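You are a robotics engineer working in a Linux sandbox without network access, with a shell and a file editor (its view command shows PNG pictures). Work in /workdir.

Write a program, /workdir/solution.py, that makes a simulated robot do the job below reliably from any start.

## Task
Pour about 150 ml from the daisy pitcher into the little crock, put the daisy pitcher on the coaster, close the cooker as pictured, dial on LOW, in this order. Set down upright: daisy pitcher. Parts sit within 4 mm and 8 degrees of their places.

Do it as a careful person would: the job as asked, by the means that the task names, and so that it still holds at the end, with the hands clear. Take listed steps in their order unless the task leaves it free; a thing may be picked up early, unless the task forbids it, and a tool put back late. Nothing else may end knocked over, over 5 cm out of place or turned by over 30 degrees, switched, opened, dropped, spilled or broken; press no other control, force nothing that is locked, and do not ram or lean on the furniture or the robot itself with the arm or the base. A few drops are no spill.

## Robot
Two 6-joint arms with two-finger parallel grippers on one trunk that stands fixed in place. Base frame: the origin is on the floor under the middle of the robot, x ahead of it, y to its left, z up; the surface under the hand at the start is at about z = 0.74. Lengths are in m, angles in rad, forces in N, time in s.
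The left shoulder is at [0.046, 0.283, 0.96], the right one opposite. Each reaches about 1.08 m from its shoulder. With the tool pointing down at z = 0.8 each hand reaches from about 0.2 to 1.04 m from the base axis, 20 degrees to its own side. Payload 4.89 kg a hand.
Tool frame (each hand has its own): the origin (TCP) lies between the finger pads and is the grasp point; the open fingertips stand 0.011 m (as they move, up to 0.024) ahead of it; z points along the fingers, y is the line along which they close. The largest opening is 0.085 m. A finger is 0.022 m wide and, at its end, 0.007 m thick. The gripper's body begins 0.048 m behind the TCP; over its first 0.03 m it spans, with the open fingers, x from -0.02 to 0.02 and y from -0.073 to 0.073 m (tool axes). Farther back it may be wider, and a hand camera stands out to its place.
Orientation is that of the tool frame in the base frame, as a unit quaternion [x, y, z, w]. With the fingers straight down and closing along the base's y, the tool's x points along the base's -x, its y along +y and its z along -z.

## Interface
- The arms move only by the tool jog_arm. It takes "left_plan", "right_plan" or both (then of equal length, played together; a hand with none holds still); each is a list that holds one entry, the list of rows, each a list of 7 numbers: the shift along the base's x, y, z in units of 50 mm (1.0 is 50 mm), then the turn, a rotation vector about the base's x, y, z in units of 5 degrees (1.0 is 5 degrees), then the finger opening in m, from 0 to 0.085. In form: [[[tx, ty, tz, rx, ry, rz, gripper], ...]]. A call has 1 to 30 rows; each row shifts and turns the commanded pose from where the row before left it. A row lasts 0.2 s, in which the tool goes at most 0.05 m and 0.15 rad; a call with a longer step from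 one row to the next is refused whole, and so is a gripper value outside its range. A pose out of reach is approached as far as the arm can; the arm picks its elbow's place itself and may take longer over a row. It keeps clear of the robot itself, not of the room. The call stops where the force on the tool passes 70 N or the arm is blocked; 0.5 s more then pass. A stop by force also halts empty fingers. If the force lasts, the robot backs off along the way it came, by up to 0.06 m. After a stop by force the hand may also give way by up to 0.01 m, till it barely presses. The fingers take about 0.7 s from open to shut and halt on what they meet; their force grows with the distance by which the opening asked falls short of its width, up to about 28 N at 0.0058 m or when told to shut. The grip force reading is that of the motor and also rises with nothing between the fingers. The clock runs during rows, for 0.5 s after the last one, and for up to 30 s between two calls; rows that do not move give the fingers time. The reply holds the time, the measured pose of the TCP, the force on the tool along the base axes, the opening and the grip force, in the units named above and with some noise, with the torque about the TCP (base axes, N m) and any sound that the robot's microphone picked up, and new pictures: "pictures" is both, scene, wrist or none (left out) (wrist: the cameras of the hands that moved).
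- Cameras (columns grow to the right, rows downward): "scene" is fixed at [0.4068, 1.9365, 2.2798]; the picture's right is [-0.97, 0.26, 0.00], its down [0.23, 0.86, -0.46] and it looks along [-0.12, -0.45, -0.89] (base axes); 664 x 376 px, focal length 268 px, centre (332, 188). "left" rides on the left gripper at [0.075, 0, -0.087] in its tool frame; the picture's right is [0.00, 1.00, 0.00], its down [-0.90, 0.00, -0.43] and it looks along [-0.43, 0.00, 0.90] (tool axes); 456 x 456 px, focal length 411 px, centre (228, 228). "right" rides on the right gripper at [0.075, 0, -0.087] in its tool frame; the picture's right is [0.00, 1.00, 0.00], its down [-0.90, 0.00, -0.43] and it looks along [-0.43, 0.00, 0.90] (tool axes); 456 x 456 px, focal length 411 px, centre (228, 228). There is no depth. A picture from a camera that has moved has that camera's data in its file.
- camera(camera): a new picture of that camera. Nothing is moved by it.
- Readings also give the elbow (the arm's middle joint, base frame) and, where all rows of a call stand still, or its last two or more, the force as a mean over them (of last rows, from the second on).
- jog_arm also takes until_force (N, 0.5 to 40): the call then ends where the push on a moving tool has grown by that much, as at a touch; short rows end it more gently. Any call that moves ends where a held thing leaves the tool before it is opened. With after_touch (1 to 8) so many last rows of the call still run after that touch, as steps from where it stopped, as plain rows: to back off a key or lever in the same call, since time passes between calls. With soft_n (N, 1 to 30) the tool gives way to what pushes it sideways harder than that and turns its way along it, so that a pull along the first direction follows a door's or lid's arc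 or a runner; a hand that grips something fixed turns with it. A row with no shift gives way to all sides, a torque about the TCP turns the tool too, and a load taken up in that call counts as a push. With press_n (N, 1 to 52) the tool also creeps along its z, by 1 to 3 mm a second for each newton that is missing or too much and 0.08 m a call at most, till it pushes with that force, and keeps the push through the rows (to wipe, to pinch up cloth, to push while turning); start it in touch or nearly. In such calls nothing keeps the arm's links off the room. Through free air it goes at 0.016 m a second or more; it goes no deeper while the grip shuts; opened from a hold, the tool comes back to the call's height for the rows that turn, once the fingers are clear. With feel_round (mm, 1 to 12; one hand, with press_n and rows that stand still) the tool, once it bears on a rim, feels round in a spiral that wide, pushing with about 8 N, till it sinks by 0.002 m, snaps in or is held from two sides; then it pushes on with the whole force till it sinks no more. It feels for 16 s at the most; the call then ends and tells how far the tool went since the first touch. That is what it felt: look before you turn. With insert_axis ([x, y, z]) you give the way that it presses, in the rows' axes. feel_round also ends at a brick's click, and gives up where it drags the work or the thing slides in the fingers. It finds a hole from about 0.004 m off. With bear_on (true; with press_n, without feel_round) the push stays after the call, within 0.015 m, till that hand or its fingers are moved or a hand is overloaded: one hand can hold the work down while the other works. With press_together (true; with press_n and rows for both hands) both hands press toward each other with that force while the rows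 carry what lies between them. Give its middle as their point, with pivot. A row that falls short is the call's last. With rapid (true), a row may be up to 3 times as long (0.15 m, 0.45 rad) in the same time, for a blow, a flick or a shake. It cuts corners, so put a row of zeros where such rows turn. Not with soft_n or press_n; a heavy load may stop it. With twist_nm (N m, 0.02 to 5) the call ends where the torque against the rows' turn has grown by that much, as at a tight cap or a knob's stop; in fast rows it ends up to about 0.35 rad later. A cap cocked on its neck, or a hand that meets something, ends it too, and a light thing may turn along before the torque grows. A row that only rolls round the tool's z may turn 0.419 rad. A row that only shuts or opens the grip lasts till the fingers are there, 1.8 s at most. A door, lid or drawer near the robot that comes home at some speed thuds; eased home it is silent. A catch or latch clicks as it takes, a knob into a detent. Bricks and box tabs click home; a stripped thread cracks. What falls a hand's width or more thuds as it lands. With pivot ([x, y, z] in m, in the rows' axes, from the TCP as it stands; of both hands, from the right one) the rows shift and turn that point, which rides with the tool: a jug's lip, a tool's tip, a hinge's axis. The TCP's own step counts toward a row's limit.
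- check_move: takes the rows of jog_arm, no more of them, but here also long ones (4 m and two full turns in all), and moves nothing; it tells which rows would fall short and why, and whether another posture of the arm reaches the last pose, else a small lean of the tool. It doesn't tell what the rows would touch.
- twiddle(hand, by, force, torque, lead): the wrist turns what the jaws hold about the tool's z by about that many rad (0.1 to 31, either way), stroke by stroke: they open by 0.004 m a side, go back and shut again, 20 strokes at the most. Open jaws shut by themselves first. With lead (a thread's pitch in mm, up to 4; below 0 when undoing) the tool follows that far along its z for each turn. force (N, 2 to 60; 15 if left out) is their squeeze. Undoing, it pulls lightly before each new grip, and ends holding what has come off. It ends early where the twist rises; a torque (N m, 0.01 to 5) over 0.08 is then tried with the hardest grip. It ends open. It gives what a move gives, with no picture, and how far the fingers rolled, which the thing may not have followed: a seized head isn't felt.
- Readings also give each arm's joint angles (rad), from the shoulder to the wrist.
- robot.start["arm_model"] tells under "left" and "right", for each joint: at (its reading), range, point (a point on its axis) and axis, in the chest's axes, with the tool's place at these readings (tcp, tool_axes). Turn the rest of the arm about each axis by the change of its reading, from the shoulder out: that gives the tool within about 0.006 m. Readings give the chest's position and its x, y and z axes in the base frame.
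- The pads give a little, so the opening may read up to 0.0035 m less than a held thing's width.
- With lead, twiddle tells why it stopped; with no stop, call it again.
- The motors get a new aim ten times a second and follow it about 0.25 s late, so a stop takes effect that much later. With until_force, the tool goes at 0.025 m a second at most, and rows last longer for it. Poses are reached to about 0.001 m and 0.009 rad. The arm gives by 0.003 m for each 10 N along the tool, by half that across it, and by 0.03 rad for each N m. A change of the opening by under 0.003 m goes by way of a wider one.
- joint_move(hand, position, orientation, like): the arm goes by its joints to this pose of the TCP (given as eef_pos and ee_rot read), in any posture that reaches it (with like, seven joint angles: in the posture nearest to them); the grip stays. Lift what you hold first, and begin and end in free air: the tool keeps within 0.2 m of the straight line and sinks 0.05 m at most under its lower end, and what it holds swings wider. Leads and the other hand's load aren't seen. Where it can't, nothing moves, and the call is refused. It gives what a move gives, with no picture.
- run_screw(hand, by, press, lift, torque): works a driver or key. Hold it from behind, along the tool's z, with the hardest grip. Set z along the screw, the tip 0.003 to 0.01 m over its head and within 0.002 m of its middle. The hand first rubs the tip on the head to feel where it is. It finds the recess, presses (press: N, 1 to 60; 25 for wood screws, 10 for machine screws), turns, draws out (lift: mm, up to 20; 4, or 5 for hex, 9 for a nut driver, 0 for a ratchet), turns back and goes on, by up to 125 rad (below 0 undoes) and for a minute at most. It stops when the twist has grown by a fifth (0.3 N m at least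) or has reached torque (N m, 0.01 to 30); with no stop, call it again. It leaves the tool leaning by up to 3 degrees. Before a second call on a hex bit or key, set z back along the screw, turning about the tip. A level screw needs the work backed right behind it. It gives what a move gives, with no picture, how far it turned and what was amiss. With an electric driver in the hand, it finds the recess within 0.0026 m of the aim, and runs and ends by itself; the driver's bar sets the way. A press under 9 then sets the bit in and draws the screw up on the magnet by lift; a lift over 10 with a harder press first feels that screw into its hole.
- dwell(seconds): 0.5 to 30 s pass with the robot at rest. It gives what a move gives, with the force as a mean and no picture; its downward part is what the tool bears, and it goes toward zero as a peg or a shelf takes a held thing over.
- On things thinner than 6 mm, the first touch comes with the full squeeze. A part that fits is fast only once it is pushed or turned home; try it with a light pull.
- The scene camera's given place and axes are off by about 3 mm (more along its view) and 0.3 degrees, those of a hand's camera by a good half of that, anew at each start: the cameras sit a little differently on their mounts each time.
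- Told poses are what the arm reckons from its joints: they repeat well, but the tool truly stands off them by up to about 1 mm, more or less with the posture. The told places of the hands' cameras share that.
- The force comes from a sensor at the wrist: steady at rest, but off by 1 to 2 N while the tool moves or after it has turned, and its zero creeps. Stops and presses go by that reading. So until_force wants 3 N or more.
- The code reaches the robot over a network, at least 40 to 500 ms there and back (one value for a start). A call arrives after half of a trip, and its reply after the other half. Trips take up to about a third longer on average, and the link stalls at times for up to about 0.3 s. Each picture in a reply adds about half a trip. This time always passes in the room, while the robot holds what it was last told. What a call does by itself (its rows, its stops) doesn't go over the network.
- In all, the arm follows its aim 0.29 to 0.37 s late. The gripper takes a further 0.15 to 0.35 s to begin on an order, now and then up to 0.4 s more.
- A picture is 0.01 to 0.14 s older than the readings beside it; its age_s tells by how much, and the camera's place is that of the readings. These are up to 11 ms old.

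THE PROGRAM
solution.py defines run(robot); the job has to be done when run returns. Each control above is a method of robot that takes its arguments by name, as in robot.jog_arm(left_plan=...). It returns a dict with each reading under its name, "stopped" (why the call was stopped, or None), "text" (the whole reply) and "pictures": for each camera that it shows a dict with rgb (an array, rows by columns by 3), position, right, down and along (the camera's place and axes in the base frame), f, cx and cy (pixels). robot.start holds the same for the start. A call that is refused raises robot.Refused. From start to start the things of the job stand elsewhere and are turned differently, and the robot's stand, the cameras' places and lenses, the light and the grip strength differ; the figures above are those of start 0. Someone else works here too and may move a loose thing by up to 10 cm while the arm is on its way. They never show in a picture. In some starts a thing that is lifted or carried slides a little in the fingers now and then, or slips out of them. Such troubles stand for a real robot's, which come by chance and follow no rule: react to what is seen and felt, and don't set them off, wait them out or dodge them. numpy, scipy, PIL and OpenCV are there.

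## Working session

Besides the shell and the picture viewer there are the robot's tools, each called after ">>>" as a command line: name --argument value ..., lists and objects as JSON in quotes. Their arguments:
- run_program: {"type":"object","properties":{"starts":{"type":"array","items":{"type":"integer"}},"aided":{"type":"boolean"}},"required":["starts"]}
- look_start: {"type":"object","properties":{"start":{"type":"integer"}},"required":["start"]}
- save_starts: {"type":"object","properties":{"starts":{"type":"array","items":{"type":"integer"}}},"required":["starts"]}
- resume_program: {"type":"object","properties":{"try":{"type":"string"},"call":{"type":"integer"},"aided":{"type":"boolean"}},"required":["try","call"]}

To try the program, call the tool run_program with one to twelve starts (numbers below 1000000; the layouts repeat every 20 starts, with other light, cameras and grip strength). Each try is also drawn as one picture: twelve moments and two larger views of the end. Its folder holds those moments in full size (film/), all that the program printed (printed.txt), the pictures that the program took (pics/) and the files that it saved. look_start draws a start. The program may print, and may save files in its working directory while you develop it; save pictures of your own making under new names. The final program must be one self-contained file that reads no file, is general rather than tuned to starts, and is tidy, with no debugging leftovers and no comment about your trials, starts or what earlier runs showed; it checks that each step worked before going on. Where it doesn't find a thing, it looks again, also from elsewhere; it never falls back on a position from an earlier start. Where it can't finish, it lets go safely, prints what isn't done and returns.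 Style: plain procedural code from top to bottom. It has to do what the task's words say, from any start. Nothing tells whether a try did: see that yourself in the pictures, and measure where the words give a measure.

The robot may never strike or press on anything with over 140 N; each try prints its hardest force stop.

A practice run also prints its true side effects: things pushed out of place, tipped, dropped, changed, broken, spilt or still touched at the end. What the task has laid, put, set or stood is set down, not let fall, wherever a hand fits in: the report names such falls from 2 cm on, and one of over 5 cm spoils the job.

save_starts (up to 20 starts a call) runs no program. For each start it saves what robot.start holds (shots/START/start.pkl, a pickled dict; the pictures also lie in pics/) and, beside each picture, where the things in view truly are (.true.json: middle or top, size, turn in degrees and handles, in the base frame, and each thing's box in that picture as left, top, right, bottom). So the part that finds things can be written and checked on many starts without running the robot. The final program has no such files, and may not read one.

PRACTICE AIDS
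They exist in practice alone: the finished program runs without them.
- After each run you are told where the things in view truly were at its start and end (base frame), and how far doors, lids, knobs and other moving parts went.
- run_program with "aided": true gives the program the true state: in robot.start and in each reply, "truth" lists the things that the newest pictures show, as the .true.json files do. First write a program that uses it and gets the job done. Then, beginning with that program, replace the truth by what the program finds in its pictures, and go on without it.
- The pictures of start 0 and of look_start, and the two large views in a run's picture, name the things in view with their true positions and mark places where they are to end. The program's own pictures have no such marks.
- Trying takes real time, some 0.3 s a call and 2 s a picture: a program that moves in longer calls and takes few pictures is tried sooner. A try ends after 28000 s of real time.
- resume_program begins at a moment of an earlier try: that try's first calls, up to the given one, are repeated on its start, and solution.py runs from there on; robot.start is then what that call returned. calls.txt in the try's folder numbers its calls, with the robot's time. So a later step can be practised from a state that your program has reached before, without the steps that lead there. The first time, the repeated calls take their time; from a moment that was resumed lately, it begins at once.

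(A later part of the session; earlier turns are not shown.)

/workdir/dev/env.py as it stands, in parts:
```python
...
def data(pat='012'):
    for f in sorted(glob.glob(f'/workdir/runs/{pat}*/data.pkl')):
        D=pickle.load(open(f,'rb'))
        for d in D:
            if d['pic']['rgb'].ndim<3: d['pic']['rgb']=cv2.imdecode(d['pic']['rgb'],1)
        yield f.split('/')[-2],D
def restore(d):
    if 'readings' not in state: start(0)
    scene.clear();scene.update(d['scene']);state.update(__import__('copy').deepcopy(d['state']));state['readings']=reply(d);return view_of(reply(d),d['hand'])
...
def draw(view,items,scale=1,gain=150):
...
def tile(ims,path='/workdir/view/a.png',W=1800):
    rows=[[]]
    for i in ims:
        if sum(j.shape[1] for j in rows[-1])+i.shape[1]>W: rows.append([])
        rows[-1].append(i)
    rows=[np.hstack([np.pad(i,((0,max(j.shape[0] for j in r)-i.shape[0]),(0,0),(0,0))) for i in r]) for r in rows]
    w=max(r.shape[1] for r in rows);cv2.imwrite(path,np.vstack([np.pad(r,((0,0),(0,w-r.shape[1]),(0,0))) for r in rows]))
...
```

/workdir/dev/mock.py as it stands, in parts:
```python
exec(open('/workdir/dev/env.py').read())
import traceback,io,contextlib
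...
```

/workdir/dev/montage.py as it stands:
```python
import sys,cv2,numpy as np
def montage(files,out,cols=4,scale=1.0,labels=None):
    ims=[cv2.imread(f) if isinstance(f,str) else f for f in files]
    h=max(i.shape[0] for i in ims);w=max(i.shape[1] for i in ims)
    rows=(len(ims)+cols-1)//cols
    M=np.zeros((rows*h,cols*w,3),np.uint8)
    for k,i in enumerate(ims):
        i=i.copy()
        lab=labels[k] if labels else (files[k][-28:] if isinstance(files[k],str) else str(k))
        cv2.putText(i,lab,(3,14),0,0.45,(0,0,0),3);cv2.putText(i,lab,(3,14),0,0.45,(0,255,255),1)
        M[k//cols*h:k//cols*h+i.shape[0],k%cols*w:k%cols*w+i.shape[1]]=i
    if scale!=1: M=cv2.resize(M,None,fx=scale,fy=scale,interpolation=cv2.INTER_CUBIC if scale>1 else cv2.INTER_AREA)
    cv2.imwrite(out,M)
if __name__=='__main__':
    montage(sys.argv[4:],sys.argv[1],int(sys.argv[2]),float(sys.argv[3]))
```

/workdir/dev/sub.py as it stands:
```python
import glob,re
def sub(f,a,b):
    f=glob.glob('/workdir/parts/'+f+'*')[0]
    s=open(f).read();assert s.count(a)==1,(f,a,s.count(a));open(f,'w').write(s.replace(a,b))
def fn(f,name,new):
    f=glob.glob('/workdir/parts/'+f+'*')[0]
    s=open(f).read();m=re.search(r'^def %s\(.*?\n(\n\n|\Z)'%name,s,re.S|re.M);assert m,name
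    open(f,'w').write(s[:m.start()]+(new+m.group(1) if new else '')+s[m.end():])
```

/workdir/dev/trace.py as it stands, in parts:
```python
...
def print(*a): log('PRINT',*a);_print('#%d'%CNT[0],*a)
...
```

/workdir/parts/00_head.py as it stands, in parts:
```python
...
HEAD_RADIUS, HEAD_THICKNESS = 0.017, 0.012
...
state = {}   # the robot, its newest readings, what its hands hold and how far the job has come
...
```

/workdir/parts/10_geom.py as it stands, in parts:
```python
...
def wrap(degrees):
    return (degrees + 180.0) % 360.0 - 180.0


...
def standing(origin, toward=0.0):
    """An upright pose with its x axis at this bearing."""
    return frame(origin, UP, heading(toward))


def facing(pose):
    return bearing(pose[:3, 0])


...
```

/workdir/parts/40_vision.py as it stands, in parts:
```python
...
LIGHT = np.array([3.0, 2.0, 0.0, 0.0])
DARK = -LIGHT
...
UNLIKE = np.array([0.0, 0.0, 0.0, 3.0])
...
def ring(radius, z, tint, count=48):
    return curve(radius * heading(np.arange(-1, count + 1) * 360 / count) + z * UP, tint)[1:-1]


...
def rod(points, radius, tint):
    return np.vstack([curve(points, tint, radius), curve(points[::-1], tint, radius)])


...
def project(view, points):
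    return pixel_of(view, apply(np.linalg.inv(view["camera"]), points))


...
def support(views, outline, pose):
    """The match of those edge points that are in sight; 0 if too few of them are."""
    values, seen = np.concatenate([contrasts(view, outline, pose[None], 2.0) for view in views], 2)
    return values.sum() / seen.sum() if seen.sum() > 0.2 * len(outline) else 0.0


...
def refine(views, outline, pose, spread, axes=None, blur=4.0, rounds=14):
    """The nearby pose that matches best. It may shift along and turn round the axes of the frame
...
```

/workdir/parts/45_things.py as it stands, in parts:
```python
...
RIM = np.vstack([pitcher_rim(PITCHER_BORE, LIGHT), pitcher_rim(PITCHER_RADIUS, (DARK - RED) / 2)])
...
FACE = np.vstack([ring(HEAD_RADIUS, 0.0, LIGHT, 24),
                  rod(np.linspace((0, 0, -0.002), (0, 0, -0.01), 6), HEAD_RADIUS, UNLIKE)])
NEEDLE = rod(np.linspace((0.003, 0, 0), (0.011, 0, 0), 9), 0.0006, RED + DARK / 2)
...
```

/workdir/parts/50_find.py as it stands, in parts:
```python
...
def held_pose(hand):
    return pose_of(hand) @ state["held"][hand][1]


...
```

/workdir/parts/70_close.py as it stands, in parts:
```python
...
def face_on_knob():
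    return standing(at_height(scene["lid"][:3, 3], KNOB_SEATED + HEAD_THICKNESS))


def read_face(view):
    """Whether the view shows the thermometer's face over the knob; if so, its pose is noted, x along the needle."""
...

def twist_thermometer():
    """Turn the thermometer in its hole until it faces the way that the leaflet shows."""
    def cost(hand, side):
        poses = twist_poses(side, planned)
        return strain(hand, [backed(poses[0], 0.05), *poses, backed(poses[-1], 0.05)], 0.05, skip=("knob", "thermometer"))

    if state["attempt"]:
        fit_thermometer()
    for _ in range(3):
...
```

>>> run_program --starts '[63,64,66,67,68,70,75,77]' --aided true

```text
start 63: the program ran to its end; ended at 505 s after 180 calls; force stops 0; side effects: none; picture: runs/016_start63/film.png
truly, at the start (base frame, m): daisy pitcher middle [0.835, 0.177, 0.8], turned -137.0 degrees; little crock middle [0.682, 0.067, 0.811], turned -135.0 degrees; coaster top [0.764, 0.304, 0.746], turned 45.0 degrees; little slow cooker middle [0.662, 0.087, 0.788], turned -135.0 degrees; lid seal middle [0.518, -0.126, 0.764], turned -135.0 degrees; little cooker lid middle [0.38, -0.036, 0.775], turned -53.0 degrees; dial thermometer middle [0.679, -0.149, 0.75], turned 19.0 degrees; right lid clip middle [0.604, -0.011, 0.833], turned to 70.0 degrees (shut 0.0, open 70.0); drying board middle [0.493, -0.101, 0.767], turned -135.0 degrees
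truly, at the end (base frame, m): daisy pitcher middle [0.767, 0.32, 0.806], turned -96.0 degrees; little crock middle [0.682, 0.067, 0.811], turned -136.0 degrees; coaster top [0.764, 0.304, 0.746], turned 45.0 degrees; little slow cooker middle [0.662, 0.087, 0.788], turned -136.0 degrees; lid seal middle [0.684, 0.067, 0.852], turned -136.0 degrees; little cooker lid middle [0.681, 0.066, 0.871], turned -53.0 degrees; dial thermometer middle [0.682, 0.066, 0.85], turned -151.0 degrees; second light switch rocker middle [0.757, -0.635, 1.193], turned to 7.0 degrees (shut -7.0, open 7.0); light switch rocker middle [0.776, -0.616, 1.193], turned to 7.0 degrees (shut -7.0, open 7.0)
truly, parts that move: right lid clip turns from 0 (shut) to 70 (open) degrees: 70 at the start, -0 to 70 on the way, -0 at the end; left lid clip turns from 0 (shut) to 70 (open) degrees: 70 at the start, -0 to 70 on the way, -0 at the end; little cooker dial turns from 0 (shut) to 180 (open) degrees: 0 at the start, 0 to 90.2 on the way, 90.2 at the end; second light switch rocker turns from -7 (shut) to 7 (open) degrees: 7 at the start, 7 to 7 on the way, 7 at the end; light switch rocker turns from -7 (shut) to 7 (open) degrees: 7 at the start, 7 to 7 on the way, 7 at the end
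#44 Poured about 149 ml.
#180 The job is done.

start 64: the program ran to its end; ended at 494 s after 180 calls; force stops 0; side effects: none; picture: runs/016_start64/film.png
truly, at the start (base frame, m): daisy pitcher middle [0.802, 0.125, 0.8], turned -137.0 degrees; little crock middle [0.647, -0.039, 0.811], turned -135.0 degrees; coaster top [0.728, 0.198, 0.746], turned 45.0 degrees; little slow cooker middle [0.627, -0.019, 0.788], turned -135.0 degrees; lid seal middle [0.471, -0.232, 0.764], turned -134.0 degrees; little cooker lid middle [0.36, -0.118, 0.775], turned 133.0 degrees; dial thermometer middle [0.455, 0.026, 0.75], turned -74.0 degrees; right lid clip middle [0.569, -0.117, 0.833], turned to 70.0 degrees (shut 0.0, open 70.0); left lid clip middle [0.725, 0.039, 0.833], turned to 70.0 degrees (shut 0.0, open 70.0); little cooker dial middle [0.575, 0.033, 0.777], turned to 0.0 degrees (shut 0.0, open 180.0)
truly, at the end (base frame, m): daisy pitcher middle [0.731, 0.214, 0.806], turned -99.0 degrees; little crock middle [0.646, -0.04, 0.811], turned -135.0 degrees; coaster top [0.728, 0.198, 0.746], turned 45.0 degrees; little slow cooker middle [0.626, -0.02, 0.788], turned -135.0 degrees; lid seal middle [0.647, -0.04, 0.852], turned -133.0 degrees; little cooker lid middle [0.646, -0.041, 0.871], turned 134.0 degrees; dial thermometer middle [0.646, -0.041, 0.85], turned -128.0 degrees
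truly, parts that move: right lid clip turns from 0 (shut) to 70 (open) degrees: 70 at the start, -0 to 70 on the way, -0 at the end; left lid clip turns from 0 (shut) to 70 (open) degrees: 70 at the start, -0 to 70 on the way, 0 at the end; little cooker dial turns from 0 (shut) to 180 (open) degrees: 0 at the start, 0 to 90.3 on the way, 90.3 at the end
#42 Poured about 149 ml.
#180 The job is done.

start 66: the program ran to its end; ended at 668 s after 231 calls; force stops 0; side effects: none; picture: runs/016_start66/film.png
truly, at the start (base frame, m): daisy pitcher middle [0.895, 0.171, 0.8], turned 154.0 degrees; little crock middle [0.753, 0.067, 0.811], turned -135.0 degrees; coaster top [0.834, 0.304, 0.746], turned 45.0 degrees; little slow cooker middle [0.733, 0.087, 0.788], turned -135.0 degrees; lid seal middle [0.615, -0.108, 0.764], turned -138.0 degrees; little cooker lid middle [0.471, 0.006, 0.775], turned 135.0 degrees; dial thermometer middle [0.658, -0.208, 0.76], turned 148.0 degrees; little cooker dial middle [0.681, 0.139, 0.777], turned to 0.0 degrees (shut 0.0, open 180.0); left lid clip middle [0.831, 0.145, 0.833], turned to 70.0 degrees (shut 0.0, open 70.0); right lid clip middle [0.675, -0.011, 0.833], turned to 70.0 degrees (shut 0.0, open 70.0)
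truly, at the end (base frame, m): daisy pitcher middle [0.827, 0.289, 0.806], turned 65.0 degrees; little crock middle [0.753, 0.067, 0.811], turned -135.0 degrees; coaster top [0.835, 0.304, 0.746], turned 45.0 degrees; little slow cooker middle [0.733, 0.087, 0.788], turned -135.0 degrees; lid seal middle [0.754, 0.067, 0.852], turned -138.0 degrees; little cooker lid middle [0.751, 0.066, 0.871], turned 127.0 degrees; dial thermometer middle [0.751, 0.065, 0.85], turned 73.0 degrees
truly, parts that move: little cooker dial turns from 0 (shut) to 180 (open) degrees: 0 at the start, 0 to 0 on the way, 0 at the end; left lid clip turns from 0 (shut) to 70 (open) degrees: 70 at the start, -0 to 70 on the way, -0 at the end; right lid clip turns from 0 (shut) to 70 (open) degrees: 70 at the start, -0 to 70 on the way, -0 at the end
#60 Poured about 149 ml.
#103 Trouble: the lid slipped out of the fingers.
#202 Trouble: the thermometer is no longer where it was.
#209 Trouble: the thermometer is no longer where it was.
#216 Trouble: the thermometer is no longer where it was.
#223 Trouble: the thermometer is no longer where it was.
#230 Trouble: the thermometer is no longer where it was.
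#231 Not done: turn the thermometer as pictured; turn the dial to LOW.

start 67: the program ran to its end; ended at 555 s after 194 calls; force stops 0; side effects: none; picture: runs/016_start67/film.png
truly, at the start (base frame, m): daisy pitcher middle [0.846, 0.256, 0.8], turned -150.0 degrees; little crock middle [0.682, 0.138, 0.811], turned -135.0 degrees; coaster top [0.764, 0.375, 0.746], turned 45.0 degrees; little slow cooker middle [0.662, 0.158, 0.788], turned -135.0 degrees; lid seal middle [0.497, -0.058, 0.764], turned -136.0 degrees; little cooker lid middle [0.368, 0.066, 0.775], turned 129.0 degrees; dial thermometer middle [0.714, -0.027, 0.75], turned 1.0 degrees; right lid clip middle [0.604, 0.06, 0.833], turned to 70.0 degrees (shut 0.0, open 70.0); drying board middle [0.473, -0.033, 0.767], turned -136.0 degrees; little cooker dial middle [0.61, 0.21, 0.777], turned to 0.0 degrees (shut 0.0, open 180.0)
truly, at the end (base frame, m): daisy pitcher middle [0.78, 0.378, 0.806], turned -169.0 degrees; little crock middle [0.682, 0.138, 0.811], turned -136.0 degrees; coaster top [0.764, 0.375, 0.746], turned 45.0 degrees; little slow cooker middle [0.662, 0.158, 0.788], turned -136.0 degrees; lid seal middle [0.683, 0.136, 0.852], turned -137.0 degrees; little cooker lid middle [0.681, 0.139, 0.871], turned 129.0 degrees; dial thermometer middle [0.681, 0.138, 0.85], turned 132.0 degrees
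truly, parts that move: right lid clip turns from 0 (shut) to 70 (open) degrees: 70 at the start, -0 to 70 on the way, -0 at the end; little cooker dial turns from 0 (shut) to 180 (open) degrees: 0 at the start, 0 to 0 on the way, 0 at the end; left lid clip turns from 0 (shut) to 70 (open) degrees: 70 at the start, -0 to 70 on the way, 0 at the end
#49 Poured about 146 ml.
#165 Trouble: the thermometer is no longer where it was.
#172 Trouble: the thermometer is no longer where it was.
#179 Trouble: the thermometer is no longer where it was.
#186 Trouble: the thermometer is no longer where it was.
#193 Trouble: the thermometer is no longer where it was.
#194 Not done: turn the thermometer as pictured; turn the dial to LOW.

start 68: the program ran to its end; ended at 486 s after 176 calls; force stops 0; side effects: none; picture: runs/016_start68/film.png
truly, at the start (base frame, m): daisy pitcher middle [0.82, 0.155, 0.8], turned -153.0 degrees; little crock middle [0.647, 0.032, 0.811], turned -135.0 degrees; coaster top [0.728, 0.269, 0.746], turned 45.0 degrees; little slow cooker middle [0.627, 0.052, 0.788], turned -135.0 degrees; lid seal middle [0.491, -0.155, 0.764], turned -133.0 degrees; little cooker lid middle [0.316, -0.064, 0.774], turned -38.0 degrees; dial thermometer middle [0.44, 0.07, 0.755], turned 144.0 degrees; right lid clip middle [0.569, -0.046, 0.833], turned to 70.0 degrees (shut 0.0, open 70.0); left lid clip middle [0.725, 0.11, 0.833], turned to 70.0 degrees (shut 0.0, open 70.0); coaster middle [0.728, 0.269, 0.743], turned -135.0 degrees; little cooker dial middle [0.575, 0.104, 0.777], turned to 0.0 degrees (shut 0.0, open 180.0)
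truly, at the end (base frame, m): daisy pitcher middle [0.742, 0.27, 0.806], turned -175.0 degrees; little crock middle [0.646, 0.03, 0.811], turned -135.0 degrees; coaster top [0.729, 0.269, 0.746], turned 45.0 degrees; little slow cooker middle [0.626, 0.051, 0.788], turned -135.0 degrees; lid seal middle [0.647, 0.03, 0.852], turned -133.0 degrees; little cooker lid middle [0.646, 0.028, 0.871], turned -39.0 degrees; dial thermometer middle [0.647, 0.029, 0.85], turned -151.0 degrees
truly, parts that move: right lid clip turns from 0 (shut) to 70 (open) degrees: 70 at the start, -0 to 70 on the way, -0 at the end; left lid clip turns from 0 (shut) to 70 (open) degrees: 70 at the start, -0 to 70 on the way, -0 at the end; little cooker dial turns from 0 (shut) to 180 (open) degrees: 0 at the start, 0 to 90.5 on the way, 90.5 at the end
#40 Poured about 151 ml.
#176 The job is done.

start 70: the program ran to its end; ended at 762 s after 264 calls; force stops 0; side effects: none; picture: runs/016_start70/film.png
truly, at the start (base frame, m): daisy pitcher middle [0.937, 0.099, 0.8], turned -144.0 degrees; little crock middle [0.788, -0.039, 0.811], turned -135.0 degrees; coaster top [0.87, 0.198, 0.746], turned 45.0 degrees; little slow cooker middle [0.768, -0.019, 0.788], turned -135.0 degrees; lid seal middle [0.591, -0.218, 0.764], turned -136.0 degrees; little cooker lid middle [0.439, -0.12, 0.775], turned -77.0 degrees; dial thermometer middle [0.818, -0.207, 0.75], turned 18.0 degrees; right lid clip middle [0.71, -0.117, 0.833], turned to 70.0 degrees (shut 0.0, open 70.0); drying board middle [0.567, -0.192, 0.767], turned -136.0 degrees
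truly, at the end (base frame, m): daisy pitcher middle [0.853, 0.192, 0.806], turned 18.0 degrees; little crock middle [0.788, -0.039, 0.811], turned -135.0 degrees; coaster top [0.87, 0.198, 0.746], turned 45.0 degrees; little slow cooker middle [0.768, -0.019, 0.788], turned -135.0 degrees; little cooker lid middle [0.788, -0.037, 0.871], turned -82.0 degrees; dial thermometer middle [0.787, -0.036, 0.85], turned -131.0 degrees
truly, parts that move: right lid clip turns from 0 (shut) to 70 (open) degrees: 70 at the start, -0 to 70 on the way, -0 at the end; left lid clip turns from 0 (shut) to 70 (open) degrees: 70 at the start, -0 to 70 on the way, -0 at the end; little cooker dial turns from 0 (shut) to 180 (open) degrees: 0 at the start, 0 to 90.5 on the way, 90.5 at the end
#79 Trouble: too little milk came out.
#109 Poured about 150 ml.
#264 The job is done.

start 75: the program ran to its end; ended at 424 s after 147 calls; force stops 0; side effects: none; picture: runs/016_start75/film.png
truly, at the start (base frame, m): daisy pitcher middle [1.007, 0.039, 0.8], turned -129.0 degrees; little crock middle [0.824, -0.004, 0.811], turned -135.0 degrees; coaster top [0.905, 0.233, 0.746], turned 45.0 degrees; little slow cooker middle [0.804, 0.016, 0.788], turned -135.0 degrees; lid seal middle [0.637, -0.179, 0.764], turned -130.0 degrees; little cooker lid middle [0.528, -0.086, 0.775], turned -130.0 degrees; dial thermometer middle [0.794, -0.233, 0.755], turned 120.0 degrees; right lid clip middle [0.746, -0.082, 0.833], turned to 70.0 degrees (shut 0.0, open 70.0)
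truly, at the end (base frame, m): daisy pitcher middle [0.911, 0.249, 0.806], turned -109.0 degrees; little crock middle [0.823, -0.005, 0.811], turned -135.0 degrees; coaster top [0.905, 0.233, 0.746], turned 45.0 degrees; little slow cooker middle [0.803, 0.015, 0.788], turned -135.0 degrees; lid seal middle [0.824, -0.005, 0.852], turned -130.0 degrees; little cooker lid middle [0.824, -0.004, 0.871], turned -128.0 degrees; dial thermometer middle [0.792, -0.23, 0.755], turned 120.0 degrees
truly, parts that move: right lid clip turns from 0 (shut) to 70 (open) degrees: 70 at the start, -0 to 70 on the way, 0.1 at the end; little cooker dial turns from 0 (shut) to 180 (open) degrees: 0 at the start, 0 to 0 on the way, 0 at the end; left lid clip turns from 0 (shut) to 70 (open) degrees: 70 at the start, 70 to 70 on the way, 70 at the end
#61 Poured about 150 ml.
#138 Trouble: a clip can't be reached.
#140 Trouble: a clip can't be reached.
#142 Trouble: a clip can't be reached.
#144 Trouble: a clip can't be reached.
#146 Trouble: a clip can't be reached.
#147 Not done: shut the clips; stand the thermometer in the lid; turn the thermometer as pictured; turn the dial to LOW.

start 77: the program ran to its end; ended at 533 s after 188 calls; force stops 0; side effects: none; picture: runs/016_start77/film.png
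truly, at the start (base frame, m): daisy pitcher middle [0.636, 0.191, 0.8], turned -111.0 degrees; little crock middle [0.535, 0.03, 0.811], turned -90.0 degrees; coaster top [0.425, 0.255, 0.746], turned 90.0 degrees; little slow cooker middle [0.507, 0.03, 0.788], turned -90.0 degrees; lid seal middle [0.523, -0.25, 0.764], turned -90.0 degrees; little cooker lid middle [0.34, -0.237, 0.775], turned 47.0 degrees; dial thermometer middle [0.558, -0.052, 0.75], turned 87.0 degrees; right lid clip middle [0.535, -0.08, 0.833], turned to 70.0 degrees (shut 0.0, open 70.0); left lid clip middle [0.535, 0.14, 0.833], turned to 70.0 degrees (shut 0.0, open 70.0); drying board middle [0.488, -0.25, 0.767], turned -90.0 degrees
truly, at the end (base frame, m): daisy pitcher middle [0.437, 0.268, 0.806], turned -130.0 degrees; little crock middle [0.535, 0.03, 0.811], turned -90.0 degrees; coaster top [0.425, 0.255, 0.746], turned 90.0 degrees; little slow cooker middle [0.506, 0.03, 0.788], turned -90.0 degrees; lid seal middle [0.534, 0.029, 0.852], turned -89.0 degrees; little cooker lid middle [0.536, 0.031, 0.871], turned 47.0 degrees; dial thermometer middle [0.537, 0.032, 0.85], turned -93.0 degrees
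truly, parts that move: right lid clip turns from 0 (shut) to 70 (open) degrees: 70 at the start, -0 to 70 on the way, -0 at the end; left lid clip turns from 0 (shut) to 70 (open) degrees: 70 at the start, -0 to 70 on the way, -0 at the end; little cooker dial turns from 0 (shut) to 180 (open) degrees: 0 at the start, 0 to 90.5 on the way, 90.5 at the end
#40 Poured about 148 ml.
#188 The job is done.
```

```bash
cd /workdir; for s in 63 64 66 67 68 70 77; do echo == $s; grep -v '^  \.' runs/016_start$s/log.txt | sed -n '/check_hold thermometer/,$p' | grep -E 'check_hold|lower|support|best_of|read_face' | head -17 | sed 's/([0-9.]*s)//; s/^#[0-9]* [0-9]* //; s/support seen_near/s/; s/best_of/b/' | tr '\n' ';'; echo; done; cat > /tmp/v.py <<'E'
exec(open('/workdir/dev/env.py').read())
ims=[]
for n,D in data('016'):
    k=0
    for i,d in enumerate(D):
        if ('is_home' in d['label'] or d['label'].endswith('twist_thermometer')) and k<(3 if n[-2:]!='64' else 6):
            k+=1;v=restore(d);home=face_on_knob()
            x,y=np.clip(project(v,home[:3,3])*1.5-112,0,684-225).astype(int);im=draw(v,[(FACE,refine([v],FACE,home,(.0015,.0015,0,0,0,0)))],1.5)[y:y+225,x:x+225].copy();cv2.putText(im,n[-2:]+' #%d'%d['n'],(5,15),0,.5,(0,255,0),1);ims.append(im)
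tile(ims,W=1400)
E
python3 /tmp/v.py
```

```text
== 63
check_hold thermometer sup [0.92, 0.97] d[-0.1  0.  -0.3] r[-0.2 -0.9  0.4] err [ 0.  -0.4  0. ] tilt 90.8/1 ;lower short 0.2 ;s 0.80 ;b 315.0 0.97 ;read_face True turn 109 off [0.3 0.5] ;s 0.44 ;b 322.0 0.65 ;read_face True turn 102 off [ 1.  -1.9] ;s 0.72 ;b 54.0 0.96 ;read_face True turn 10 off [-0.6 -1.6] ;s 0.52 ;b 75.0 0.58 ;read_face True turn -11 off [ 1.9 -2.5] ;s 0.52 ;b 63.0 0.58 ;read_face True turn 1 off [ 2.3 -1.9] ;
== 64
check_hold thermometer sup [0.84, 0.9] d[ 0.5 -0.2 -0.6] r[-0.3 -0.   0.4] err [-0.1  1.3 -0.3] tilt 89.9/0 ;lower short 0.8 ;s 0.92 ;b 262.0 0.86 ;read_face True turn 163 off [-0.3  0. ] ;s 0.55 ;b 255.0 0.69 ;read_face True turn 170 off [ 0.5 -1.4] ;s 0.62 ;b 61.0 0.65 ;read_face True turn 4 off [-0.4 -1.4] ;s 0.62 ;b 67.0 0.89 ;read_face True turn -2 off [-0.6 -2.1] ;s 0.66 ;b 66.0 0.94 ;read_face True turn -1 off [-0.7 -1.1] ;
== 66
check_hold thermometer sup [0.96, 0.94] d[-0.4  0.   1.7] r[-0.1 -0.8  0.5] err [-0.3 -0.1 -1.7] tilt 90.9/1 ;lower short -1.0 ;s 0.81 ;b 271.0 0.95 ;read_face True turn 154 off [-0.5 -0.5] ;s 0.40 ;read_face False turn 154 off [-0.5 -0.5] ;b 0.0 0.89 ;b -1 0.84 ;b 1 0.92 ;s 0.85 ;b 274.0 0.76 ;read_face True turn 150 off [-0.9 -1.5] ;s 0.39 ;read_face False turn 150 off [-0.9 -1.5] ;b 0.0 0.89 ;b -1 0.84 ;
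== 67
check_hold thermometer sup [0.9, 0.96] d[ 0.1  0.  -0.5] r[-0.  -1.1  0.1] err [-1.2  0.2 -1. ] tilt 91.0/1 ;lower short -0.0 ;s 0.83 ;b 328.0 0.97 ;read_face True turn 96 off [-0.9  0.8] ;s 0.39 ;read_face False turn 96 off [-0.9  0.8] ;b 0.0 0.88 ;b -1 0.89 ;b 1 0.88 ;s 0.83 ;b 338.0 0.82 ;read_face True turn 86 off [-0.8  0.3] ;s 0.36 ;read_face False turn 86 off [-0.8  0.3] ;b 0.0 0.87 ;b -1 0.89 ;
== 68
check_hold thermometer sup [0.93, 0.87] d[ 0.   0.3 -0.9] r[ 0.1 -2.  -0.2] err [0.8 0.5 0.5] tilt 92.2/1 ;lower short 0.8 ;s 0.93 ;b 257.0 0.80 ;read_face True turn 168 off [ 0.4 -1.5] ;s 0.45 ;b 249.0 0.68 ;read_face True turn 176 off [ 0.6 -3.1] ;s 0.61 ;b 75.0 0.69 ;read_face True turn -10 off [ 1.4 -2.2] ;s 0.50 ;b 87.0 0.54 ;read_face True turn -22 off [ 2.7 -3.9] ;s 0.50 ;b 64.0 0.57 ;read_face True turn 1 off [ 2.7 -3.1] ;
== 70
check_hold thermometer sup [0.91, 0.93] d[-0.5 -0.   0.5] r[-0.2 -1.   0.5] err [ 0.6 -0.3 -0.8] tilt 91.1/1 ;lower short -0.3 ;s 0.86 ;b 293.0 0.98 ;read_face True turn 131 off [1.3 0.5] ;s 0.47 ;b 296.0 0.99 ;read_face True turn 128 off [0.6 1.4] ;s 0.34 ;read_face False turn 128 off [0.6 1.4] ;s 0.78 ;b 74.0 0.89 ;read_face True turn -10 off [1.1 1.9] ;s 0.81 ;b 61.0 0.92 ;read_face True turn 3 off [0.  2.9] ;s 0.87 ;
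== 77
check_hold thermometer sup [0.92, 0.75] d[-0.2 -0.1 -0.1] r[ 0.1 -0.9 -0.4] err [-1.1 -0.3 -1.4] tilt 91.1/1 ;lower short -0.3 ;s 0.93 ;b 217.0 0.98 ;read_face True turn -107 off [0.7 0.3] ;s 0.48 ;b 216.0 0.99 ;read_face True turn -106 off [2.6 1.5] ;s 0.63 ;b 109.0 0.99 ;read_face True turn 1 off [2.8 1.8] ;support look_at_dial 0.88 ;b 3.0 0.64 ;support look_at_dial 0.88 ;b 91.0 0.80 ;
```

View /workdir/view/a.png

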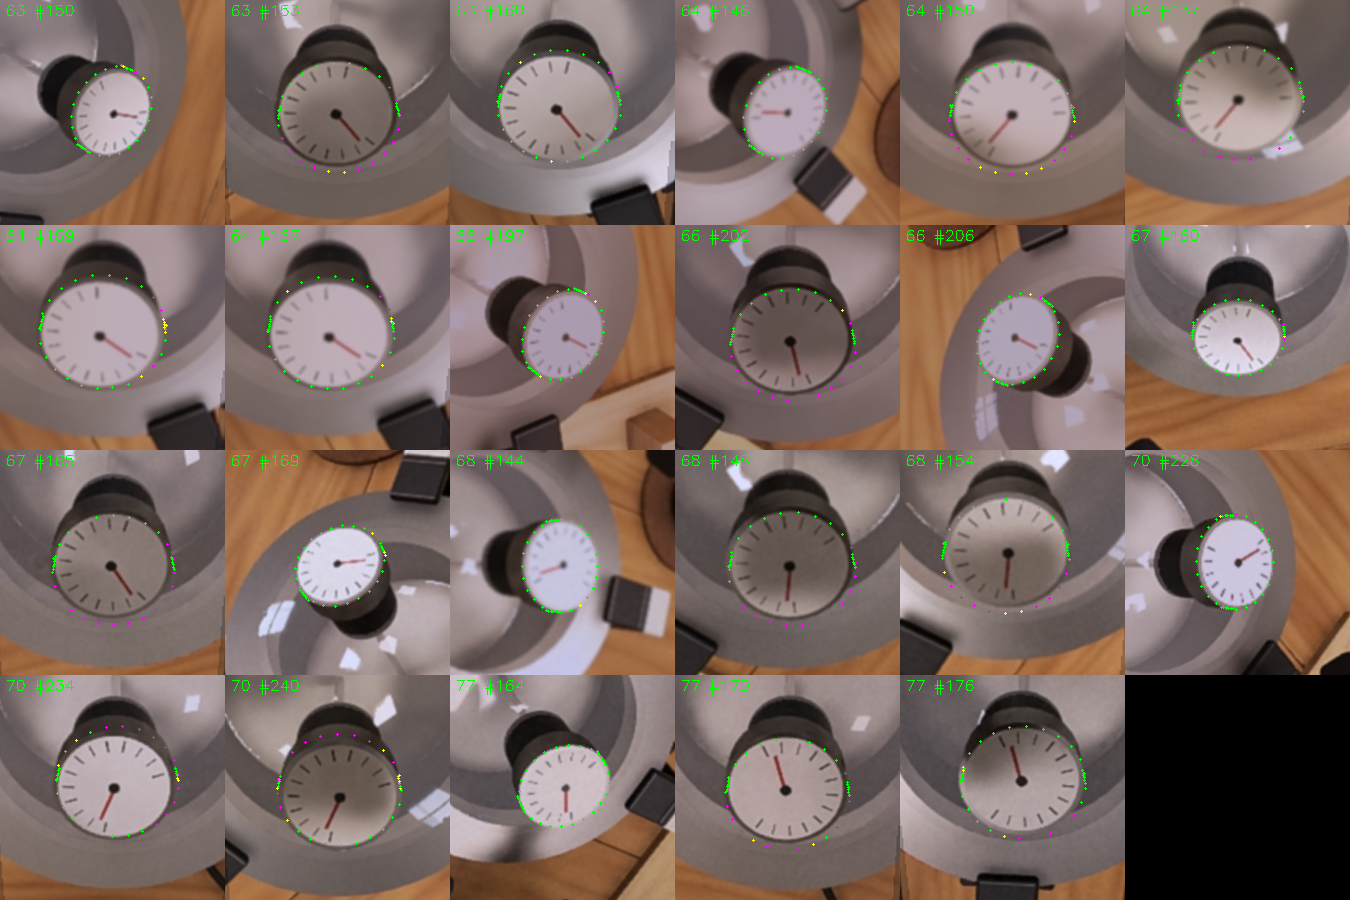

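```bash
cd /workdir && export OMP_NUM_THREADS=1 OPENBLAS_NUM_THREADS=1 && cat > /tmp/e.py <<'E'
import sys,re;sys.path.insert(0,'/workdir/dev')
from sub import sub,fn
sub('45','''FACE = np.vstack([ring(HEAD_RADIUS, 0.0, LIGHT, 24),
                  rod(np.linspace((0, 0, -0.002), (0, 0, -0.01), 6), HEAD_RADIUS, UNLIKE)])''','''FACE = np.vstack([ring(0.016, 0.0, LIGHT, 24), ring(0.0015, 0.0, DARK, 8)])''')
sub('70','''    state["face"] = standing(face[:3, 3], needle)
''','''    state["face"] = refine([view], np.vstack([FACE, NEEDLE]), standing(face[:3, 3], needle), (0.0002, 0.0002, 0, 0, 0, 2), blur=1.5)
''')
E
python3 /tmp/e.py; cat > /tmp/v.py <<'E'
exec(open('/workdir/dev/env.py').read())
for n,D in data('016'):
    print('\n',n[-2:],end=' ')
    for i,d in enumerate(D):
        if ('is_home' in d['label'] or d['label'].endswith('twist_thermometer')):
            v=restore(d);r=read_face(v);t=d['truth']['dial thermometer'];e=1000*(state['face'][:2,3]-t['centre'][:2])
            print('%d %.2f %.0f (%.1f %.1f)'%(r,support([v],FACE,state['face']),wrap(facing(state['face'])+160-t['yaw']),*e),end='; ')
E
python3 /tmp/v.py; echo; sed -n '/^  \.\(99\|10[0-4]\) /p' runs/016_start66/log.txt | cut -c1-190;  grep -v '^  \.' runs/016_start66/log.txt | sed -n '/^#10[3-9]/p'; echo; grep -v '^  \.' runs/016_start70/log.txt | grep -E 'check_hold pitcher|milk|tip_pitcher|inspect_p|PRINT' | cut -c1-150; grep -h MOVED runs/016*/log.txt | grep -v clip | cut -c1-110
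```

```text
 63 1 0.98 2 (0.5 -0.8); 1 0.89 0 (0.0 -0.5); 1 0.89 -2 (1.3 1.2); 1 0.97 1 (1.0 0.2); 1 0.96 -1 (0.4 0.0); 
 64 1 0.95 -1 (-0.6 0.5); 1 0.92 2 (-0.5 0.7); 1 0.91 0 (-0.3 0.3); 1 0.95 0 (-0.9 0.4); 1 0.96 1 (-0.1 0.6); 
 66 1 0.92 0 (0.9 0.7); 1 0.89 1 (0.6 0.3); 1 0.94 1 (0.5 0.5); 1 0.89 1 (0.7 0.4); 1 0.94 0 (0.5 0.6); 1 0.89 1 (0.8 0.3); 1 0.94 1 (0.3 0.3); 1 0.89 1 (0.8 0.1); 1 0.91 2 (0.3 0.6); 1 0.89 1 (0.9 0.2); 
 67 1 0.98 -0 (-0.4 -0.2); 1 0.86 0 (-0.5 -0.0); 1 0.98 2 (-1.0 0.6); 1 0.89 1 (-0.5 -0.1); 1 0.98 -1 (-0.9 0.6); 1 0.87 1 (-0.6 -0.1); 1 0.98 1 (-0.9 0.6); 1 0.88 -0 (-0.6 -0.1); 1 0.97 2 (-1.4 0.2); 1 0.87 0 (-0.6 0.0); 
 68 1 0.92 -2 (0.3 0.6); 1 0.90 -0 (-0.2 0.2); 1 0.71 5 (0.5 -0.5); 1 0.96 -1 (0.3 -0.5); 1 0.96 -1 (-0.4 -0.0); 
 70 1 0.97 -1 (0.1 0.3); 1 0.97 1 (0.1 0.5); 1 0.87 -0 (-0.4 0.3); 1 0.98 3 (-0.4 -0.0); 1 0.95 1 (-0.1 0.1); 1 0.95 -2 (0.2 0.4); 
 75 
 77 1 0.88 6 (-0.6 -0.3); 1 0.97 1 (-0.3 -0.6); 1 0.91 -3 (-1.4 -1.4); 
  .99 314.9 l1 [0.4723, 0.007, 0.8763] F[1.4, -1.2, 1.2] w0.0600 0 fit_lid>fit_part>lay_on_crock>take 
  .100 316.4 l2 [0.4726, 0.0061, 0.8479] F[0.1, -1.0, 1.2] w0.0600 0 fit_lid>fit_part>lay_on_crock>take 
  .101 319.0 l9 [0.4714, 0.0057, 0.8068] F[-0.3, 0.9, 0.0] w0.0600 0 fit_lid>fit_part>lay_on_crock>take 
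  .102 321.2 l4 [0.4715, 0.0057, 0.8068] F[-0.1, 1.3, 1.4] w0.0267 43 fit_lid>fit_part>lay_on_crock>take>set_grip 
  .103 323.5 l6 [0.4716, 0.007, 0.9465] F[0.2, 0.2, -0.5] w0.0000 31 fit_lid>fit_part>lay_on_crock ['stopped in row 6 (left hand): the held thing left the tool; the commanded pose is now the
  .104 326.2 l8 [0.5018, 0.0067, 0.9067] F[-1.0, 0.0, 2.3] w0.0853 0 fit_lid>fit_part>find>look_at>travel 
#103 324 PRINT Trouble: the lid slipped out of the fingers.
#105 327 sight lid 0.95 [0.4731 0.0054 0.8005] err [1.1 0.4 0.5] tilt 0.0/0 (1.9s)
#108 335 confirm lid True sup 0.84 d[ 0.1 -0.2  0. ] err [1.2 0.1 0.5] tilt 0.0/0 (0.1s)

#33 123 check_hold pitcher sup [0.77] d[-0.5 -0.2 -0.6] r[ 0.2 -0.  -0.5] err [-0.  -0.2  1. ] tilt 0.2/0 (0.3s)
#33 123 milk_surface 0.85 off 1.4 (0.2s)
#33 123 inspect_pitcher 178 ml err [-0.  -0.2  1. ] tilt 0.2/0 (0.5s)
#57 190 check_hold pitcher sup [0.68] d[ 0.1 -0.1  0.1] r[ 0.5 -0.  -0.7] err [-0.1  0.1 -0.4] tilt 0.3/0 (0.2s)
#57 190 milk_surface 0.95 off 0.7 (0.1s)
#57 190 inspect_pitcher 180 ml err [-0.1  0.1 -0.4] tilt 0.3/0 (0.4s)
#63 210 check_hold pitcher sup [-0.1] d[0. 0. 0.] r[0. 0. 0.] err [-2.8  5.4  7. ] tilt 0.3/18 (0.2s)
#63 210 milk_surface 0.87 off 2.3 (0.1s)
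#63 210 inspect_pitcher 102 ml err [-3.7  7.6  7.8] tilt 2.7/18 (0.4s)
#63 210 tip_pitcher [-62.1  33.1  80.5] -> 102 (0.5s)
#68 226 check_hold pitcher sup [-0.09] d[0. 0. 0.] r[0. 0. 0.] err [-3.8  7.3  5. ] tilt 0.1/17 (0.2s)
#68 226 milk_surface 0.92 off 1.8 (0.1s)
#68 226 inspect_pitcher 123 ml err [-3.8  7.3  5. ] tilt 0.1/17 (0.3s)
#68 226 tip_pitcher [-62.1  55.7  80.5] -> 123 (0.4s)
#73 244 check_hold pitcher sup [-0.05] d[0. 0. 0.] r[0. 0. 0.] err [-4.1  7.   5.8] tilt 0.1/17 (0.2s)
#73 244 milk_surface 0.91 off 0.9 (0.1s)
#73 244 inspect_pitcher 113 ml err [-4.1  7.   5.8] tilt 0.1/17 (0.4s)
#73 244 tip_pitcher [-62.1  52.   82. ] -> 113 (0.4s)
#78 261 check_hold pitcher sup [-0.05] d[0. 0. 0.] r[0. 0. 0.] err [-3.3  6.8  4.8] tilt 0.1/16 (0.2s)
#78 261 milk_surface 0.91 off 1.4 (0.1s)
#78 261 inspect_pitcher 107 ml err [-3.3  6.8  4.8] tilt 0.1/16 (0.3s)
#78 261 tip_pitcher [-62.1  53.7  83.5] -> 107 (0.4s)
#79 263 PRINT Trouble: too little milk came out.
#83 269 check_hold pitcher sup [0.52] d[-8.6 -0.  -5.7] r[-0.6 -0.   0.8] err [-16.9   7.4   3.8] tilt 0.4/17 (0.2s)
#83 269 milk_surface 0.77 off 9.8 (0.1s)
#83 269 inspect_pitcher 103 ml err [-7.   3.8  1.8] tilt 10.1/17 (0.3s)
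#103 321 check_hold pitcher sup [0.69] d[ 0.9 -0.2  0.1] r[-0.1 -0.   0.1] err [-0.1  0.  -0.2] tilt 0.2/0 (0.2s)
#103 321 milk_surface 0.90 off 0.8 (0.1s)
#103 321 inspect_pitcher 124 ml err [-0.1  0.  -0.2] tilt 0.2/0 (0.3s)
#108 338 check_hold pitcher sup [0.73] d[-0.1 -0.  -0.1] r[-0.3 -0.   0.4] err [-0.3  0.8 -0.2] tilt 0.2/0 (0.2s)
#108 338 milk_surface 0.94 off 0.6 (0.1s)
#108 338 inspect_pitcher 4 ml err [-0.3  0.8 -0.2] tilt 0.2/0 (0.4s)
#108 338 tip_pitcher [-61.8  51.6  80.5] -> 30 (0.5s)
#109 340 PRINT Poured about 150 ml.
#116 363 check_hold pitcher sup [0.75] d[-0.  0.  0.] r[-0. -0.  0.] err [-0.2  0.5  0.5] tilt 0.3/0 (0.2s)
#116 363 milk_surface 0.88 off 0.5 (0.2s)
#116 363 inspect_pitcher 27 ml err [-0.2  0.5  0.5] tilt 0.3/0 (0.4s)
#264 762 PRINT The job is done.
#74 215 MOVED lid seal [ 0. -1. -3.] since #73 [ 0.648 -0.039  0.852] -133.0 0
#154 422 MOVED dial thermometer [ 0. -3.  0.] since #153 [ 0.646 -0.042  0.85 ] -126.0 0
#83 252 MOVED lid seal [ 0.  0. -3.] since #82 [0.683 0.136 0.852] -137.0 0
#69 201 MOVED lid seal [ 0. -1. -3.] since #68 [0.648 0.031 0.852] -133.0 0
#151 420 MOVED little cooker lid [ 0. -3.  0.] since #150 [0.646 0.028 0.871] -39.0 0
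#151 420 MOVED dial thermometer [ 0. -3.  0.] since #150 [0.646 0.028 0.85 ] -128.0 0
#86 273 MOVED daisy pitcher [ 6. -4. -1.] since #85 [0.721 0.169 0.8  ] -22.0 0
#89 259 MOVED dial thermometer [-2.  3.  0.] since #88 [ 0.792 -0.23   0.755] 120.0 87
#96 277 MOVED lid seal [ 0.  0. -4.] since #95 [ 0.825 -0.003  0.852] -130.0 0
#173 484 MOVED dial thermometer [2. 2. 0.] since #172 [0.537 0.032 0.85 ] -93.0 0
```

```bash
cd /workdir && export OMP_NUM_THREADS=1 OPENBLAS_NUM_THREADS=1 && sed -n '/^  \.\(5[7-9]\|6[0-8]\) /p' runs/016_start70/log.txt | cut -c1-90; for f in runs/01[56]*/log.txt; do echo -n "$(echo $f | cut -c15-16): "; grep -m1 'tip_pitcher' $f | grep -o ' [lr][0-9]* \|w0.[0-9]* [0-9]*' | tr '\n' ' '; done; cat > /tmp/v.py <<'E'
exec(open('/workdir/dev/env.py').read())
ims=[]
for n,D in data('016_start70'):
    for i,d in enumerate(D):
        if d['n'] in (33,57,63,68,83,103,108,116):
            v=restore(d);ims.append(draw(v,[(RIM,held_pose(d['hand']))]));print(d['n'],d['truth']['daisy pitcher'],d['readings'][d['hand']+'_torque'], (np.linalg.inv(state['held'][d['hand']][1]))[:3,2])
tile(ims,W=1830)
E
python3 /tmp/v.py
```

```text
  .57 190.5 r1 [0.766, 0.0027, 0.9787] F[0.4, 0.3, -4.0] w0.0564 24 pour>inspect_pitcher 
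  .58 191.9 r1 [0.7668, 0.0034, 0.9704] F[0.3, 0.2, -4.0] w0.0564 25 pour>tip_pitcher 
  .59 194.5 r9 [0.7614, 0.0106, 0.9512] F[-0.4, 1.2, -2.9] w0.0564 25 pour>tip_pitcher 
  .60 201.2 r30 [0.7669, 0.0013, 0.9168] F[-0.7, 1.5, -1.7] w0.0564 25 pour>tip_pitcher 
  .61 203.6 r8 [0.767, 0.0012, 0.9168] F[-0.5, 1.5, -1.6] w0.0564 25 pour>tip_pitcher 
  .62 208.5 r21 [0.7664, 0.0028, 0.97] F[0.3, 0.8, -3.5] w0.0564 25 pour>tip_pitcher 
  .63 209.5 r1 [0.7664, 0.0028, 0.97] F[0.4, 0.4, -3.6] w0.0564 25 pour>tip_pitcher>inspec
  .64 210.9 r1 [0.7663, 0.0016, 0.9702] F[0.2, 0.8, -3.5] w0.0564 25 pour>tip_pitcher 
  .65 214.4 r14 [0.7632, 0.0092, 0.9246] F[-0.6, 1.1, -2.2] w0.0564 25 pour>tip_pitcher 
  .66 220.6 r27 [0.7673, 0.0003, 0.9159] F[-1.0, 1.6, -2.1] w0.0564 25 pour>tip_pitcher 
  .67 225.5 r21 [0.7667, 0.0018, 0.9701] F[0.3, 0.6, -3.5] w0.0564 25 pour>tip_pitcher 
  .68 226.5 r1 [0.7666, 0.0018, 0.9701] F[-0.1, 0.6, -3.4] w0.0564 25 pour>tip_pitcher>ins
60:  l1  w0.0569 20 61:  l1  w0.0569 33 62:  l1  w0.0568 37 65:  l1  w0.0565 24 63:  l1  w0.0563 30 64:  l1  w0.0568 26 66:  l1  w0.0568 42 67:  l1  w0.0575 41 68:  l1  w0.0581 27 70:  r1  w0.0564 25 75:  l1  w0.0580 28 77:  l1  w0.0567 40 33 {'name': 'daisy pitcher', 'centre': [0.707, 0.174, 0.829], 'size': [0.092, 0.058, 0.12], 'yaw': -21.0, 'tilt': 0, 'foot_top_z': [0.769, 0.89], 'n': 33} [-0.42, 0.36, 0.15] [-0.3304  0.0885 -0.9397]
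57 {'name': 'daisy pitcher', 'centre': [0.758, 0.018, 0.947], 'size': [0.092, 0.058, 0.12], 'yaw': -62.0, 'tilt': 0, 'foot_top_z': [0.887, 1.007], 'n': 57} [-0.06, 0.04, -0.05] [ 0.5878 -0.     -0.809 ]
63 {'name': 'daisy pitcher', 'centre': [0.761, 0.013, 0.931], 'size': [0.092, 0.058, 0.12], 'yaw': -63.0, 'tilt': 18, 'foot_top_z': [0.86, 1.003], 'n': 63} [-0.04, 0.05, -0.05] [ 0.5877 -0.0088 -0.809 ]
68 {'name': 'daisy pitcher', 'centre': [0.762, 0.011, 0.933], 'size': [0.092, 0.058, 0.12], 'yaw': -63.0, 'tilt': 17, 'foot_top_z': [0.861, 1.004], 'n': 68} [-0.05, 0.01, -0.02] [ 0.6201 -0.0116 -0.7845]
83 {'name': 'daisy pitcher', 'centre': [0.716, 0.172, 0.825], 'size': [0.092, 0.058, 0.12], 'yaw': -23.0, 'tilt': 17, 'foot_top_z': [0.754, 0.895], 'n': 83} [0.01, 0.02, 0.01] [ 0.6201 -0.0116 -0.7845]
103 {'name': 'daisy pitcher', 'centre': [0.758, 0.018, 0.948], 'size': [0.092, 0.058, 0.12], 'yaw': -62.0, 'tilt': 0, 'foot_top_z': [0.888, 1.008], 'n': 103} [-0.01, 0.01, -0.02] [ 0.5878 -0.     -0.809 ]
108 {'name': 'daisy pitcher', 'centre': [0.758, 0.017, 0.938], 'size': [0.092, 0.058, 0.12], 'yaw': -62.0, 'tilt': 0, 'foot_top_z': [0.878, 0.998], 'n': 108} [-0.01, 0.05, -0.04] [ 0.5878  0.0014 -0.809 ]
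116 {'name': 'daisy pitcher', 'centre': [0.854, 0.192, 0.836], 'size': [0.092, 0.058, 0.12], 'yaw': 18.0, 'tilt': 0, 'foot_top_z': [0.776, 0.897], 'n': 116} [0.02, 0.01, 0.03] [ 0.5877  0.007  -0.809 ]
```

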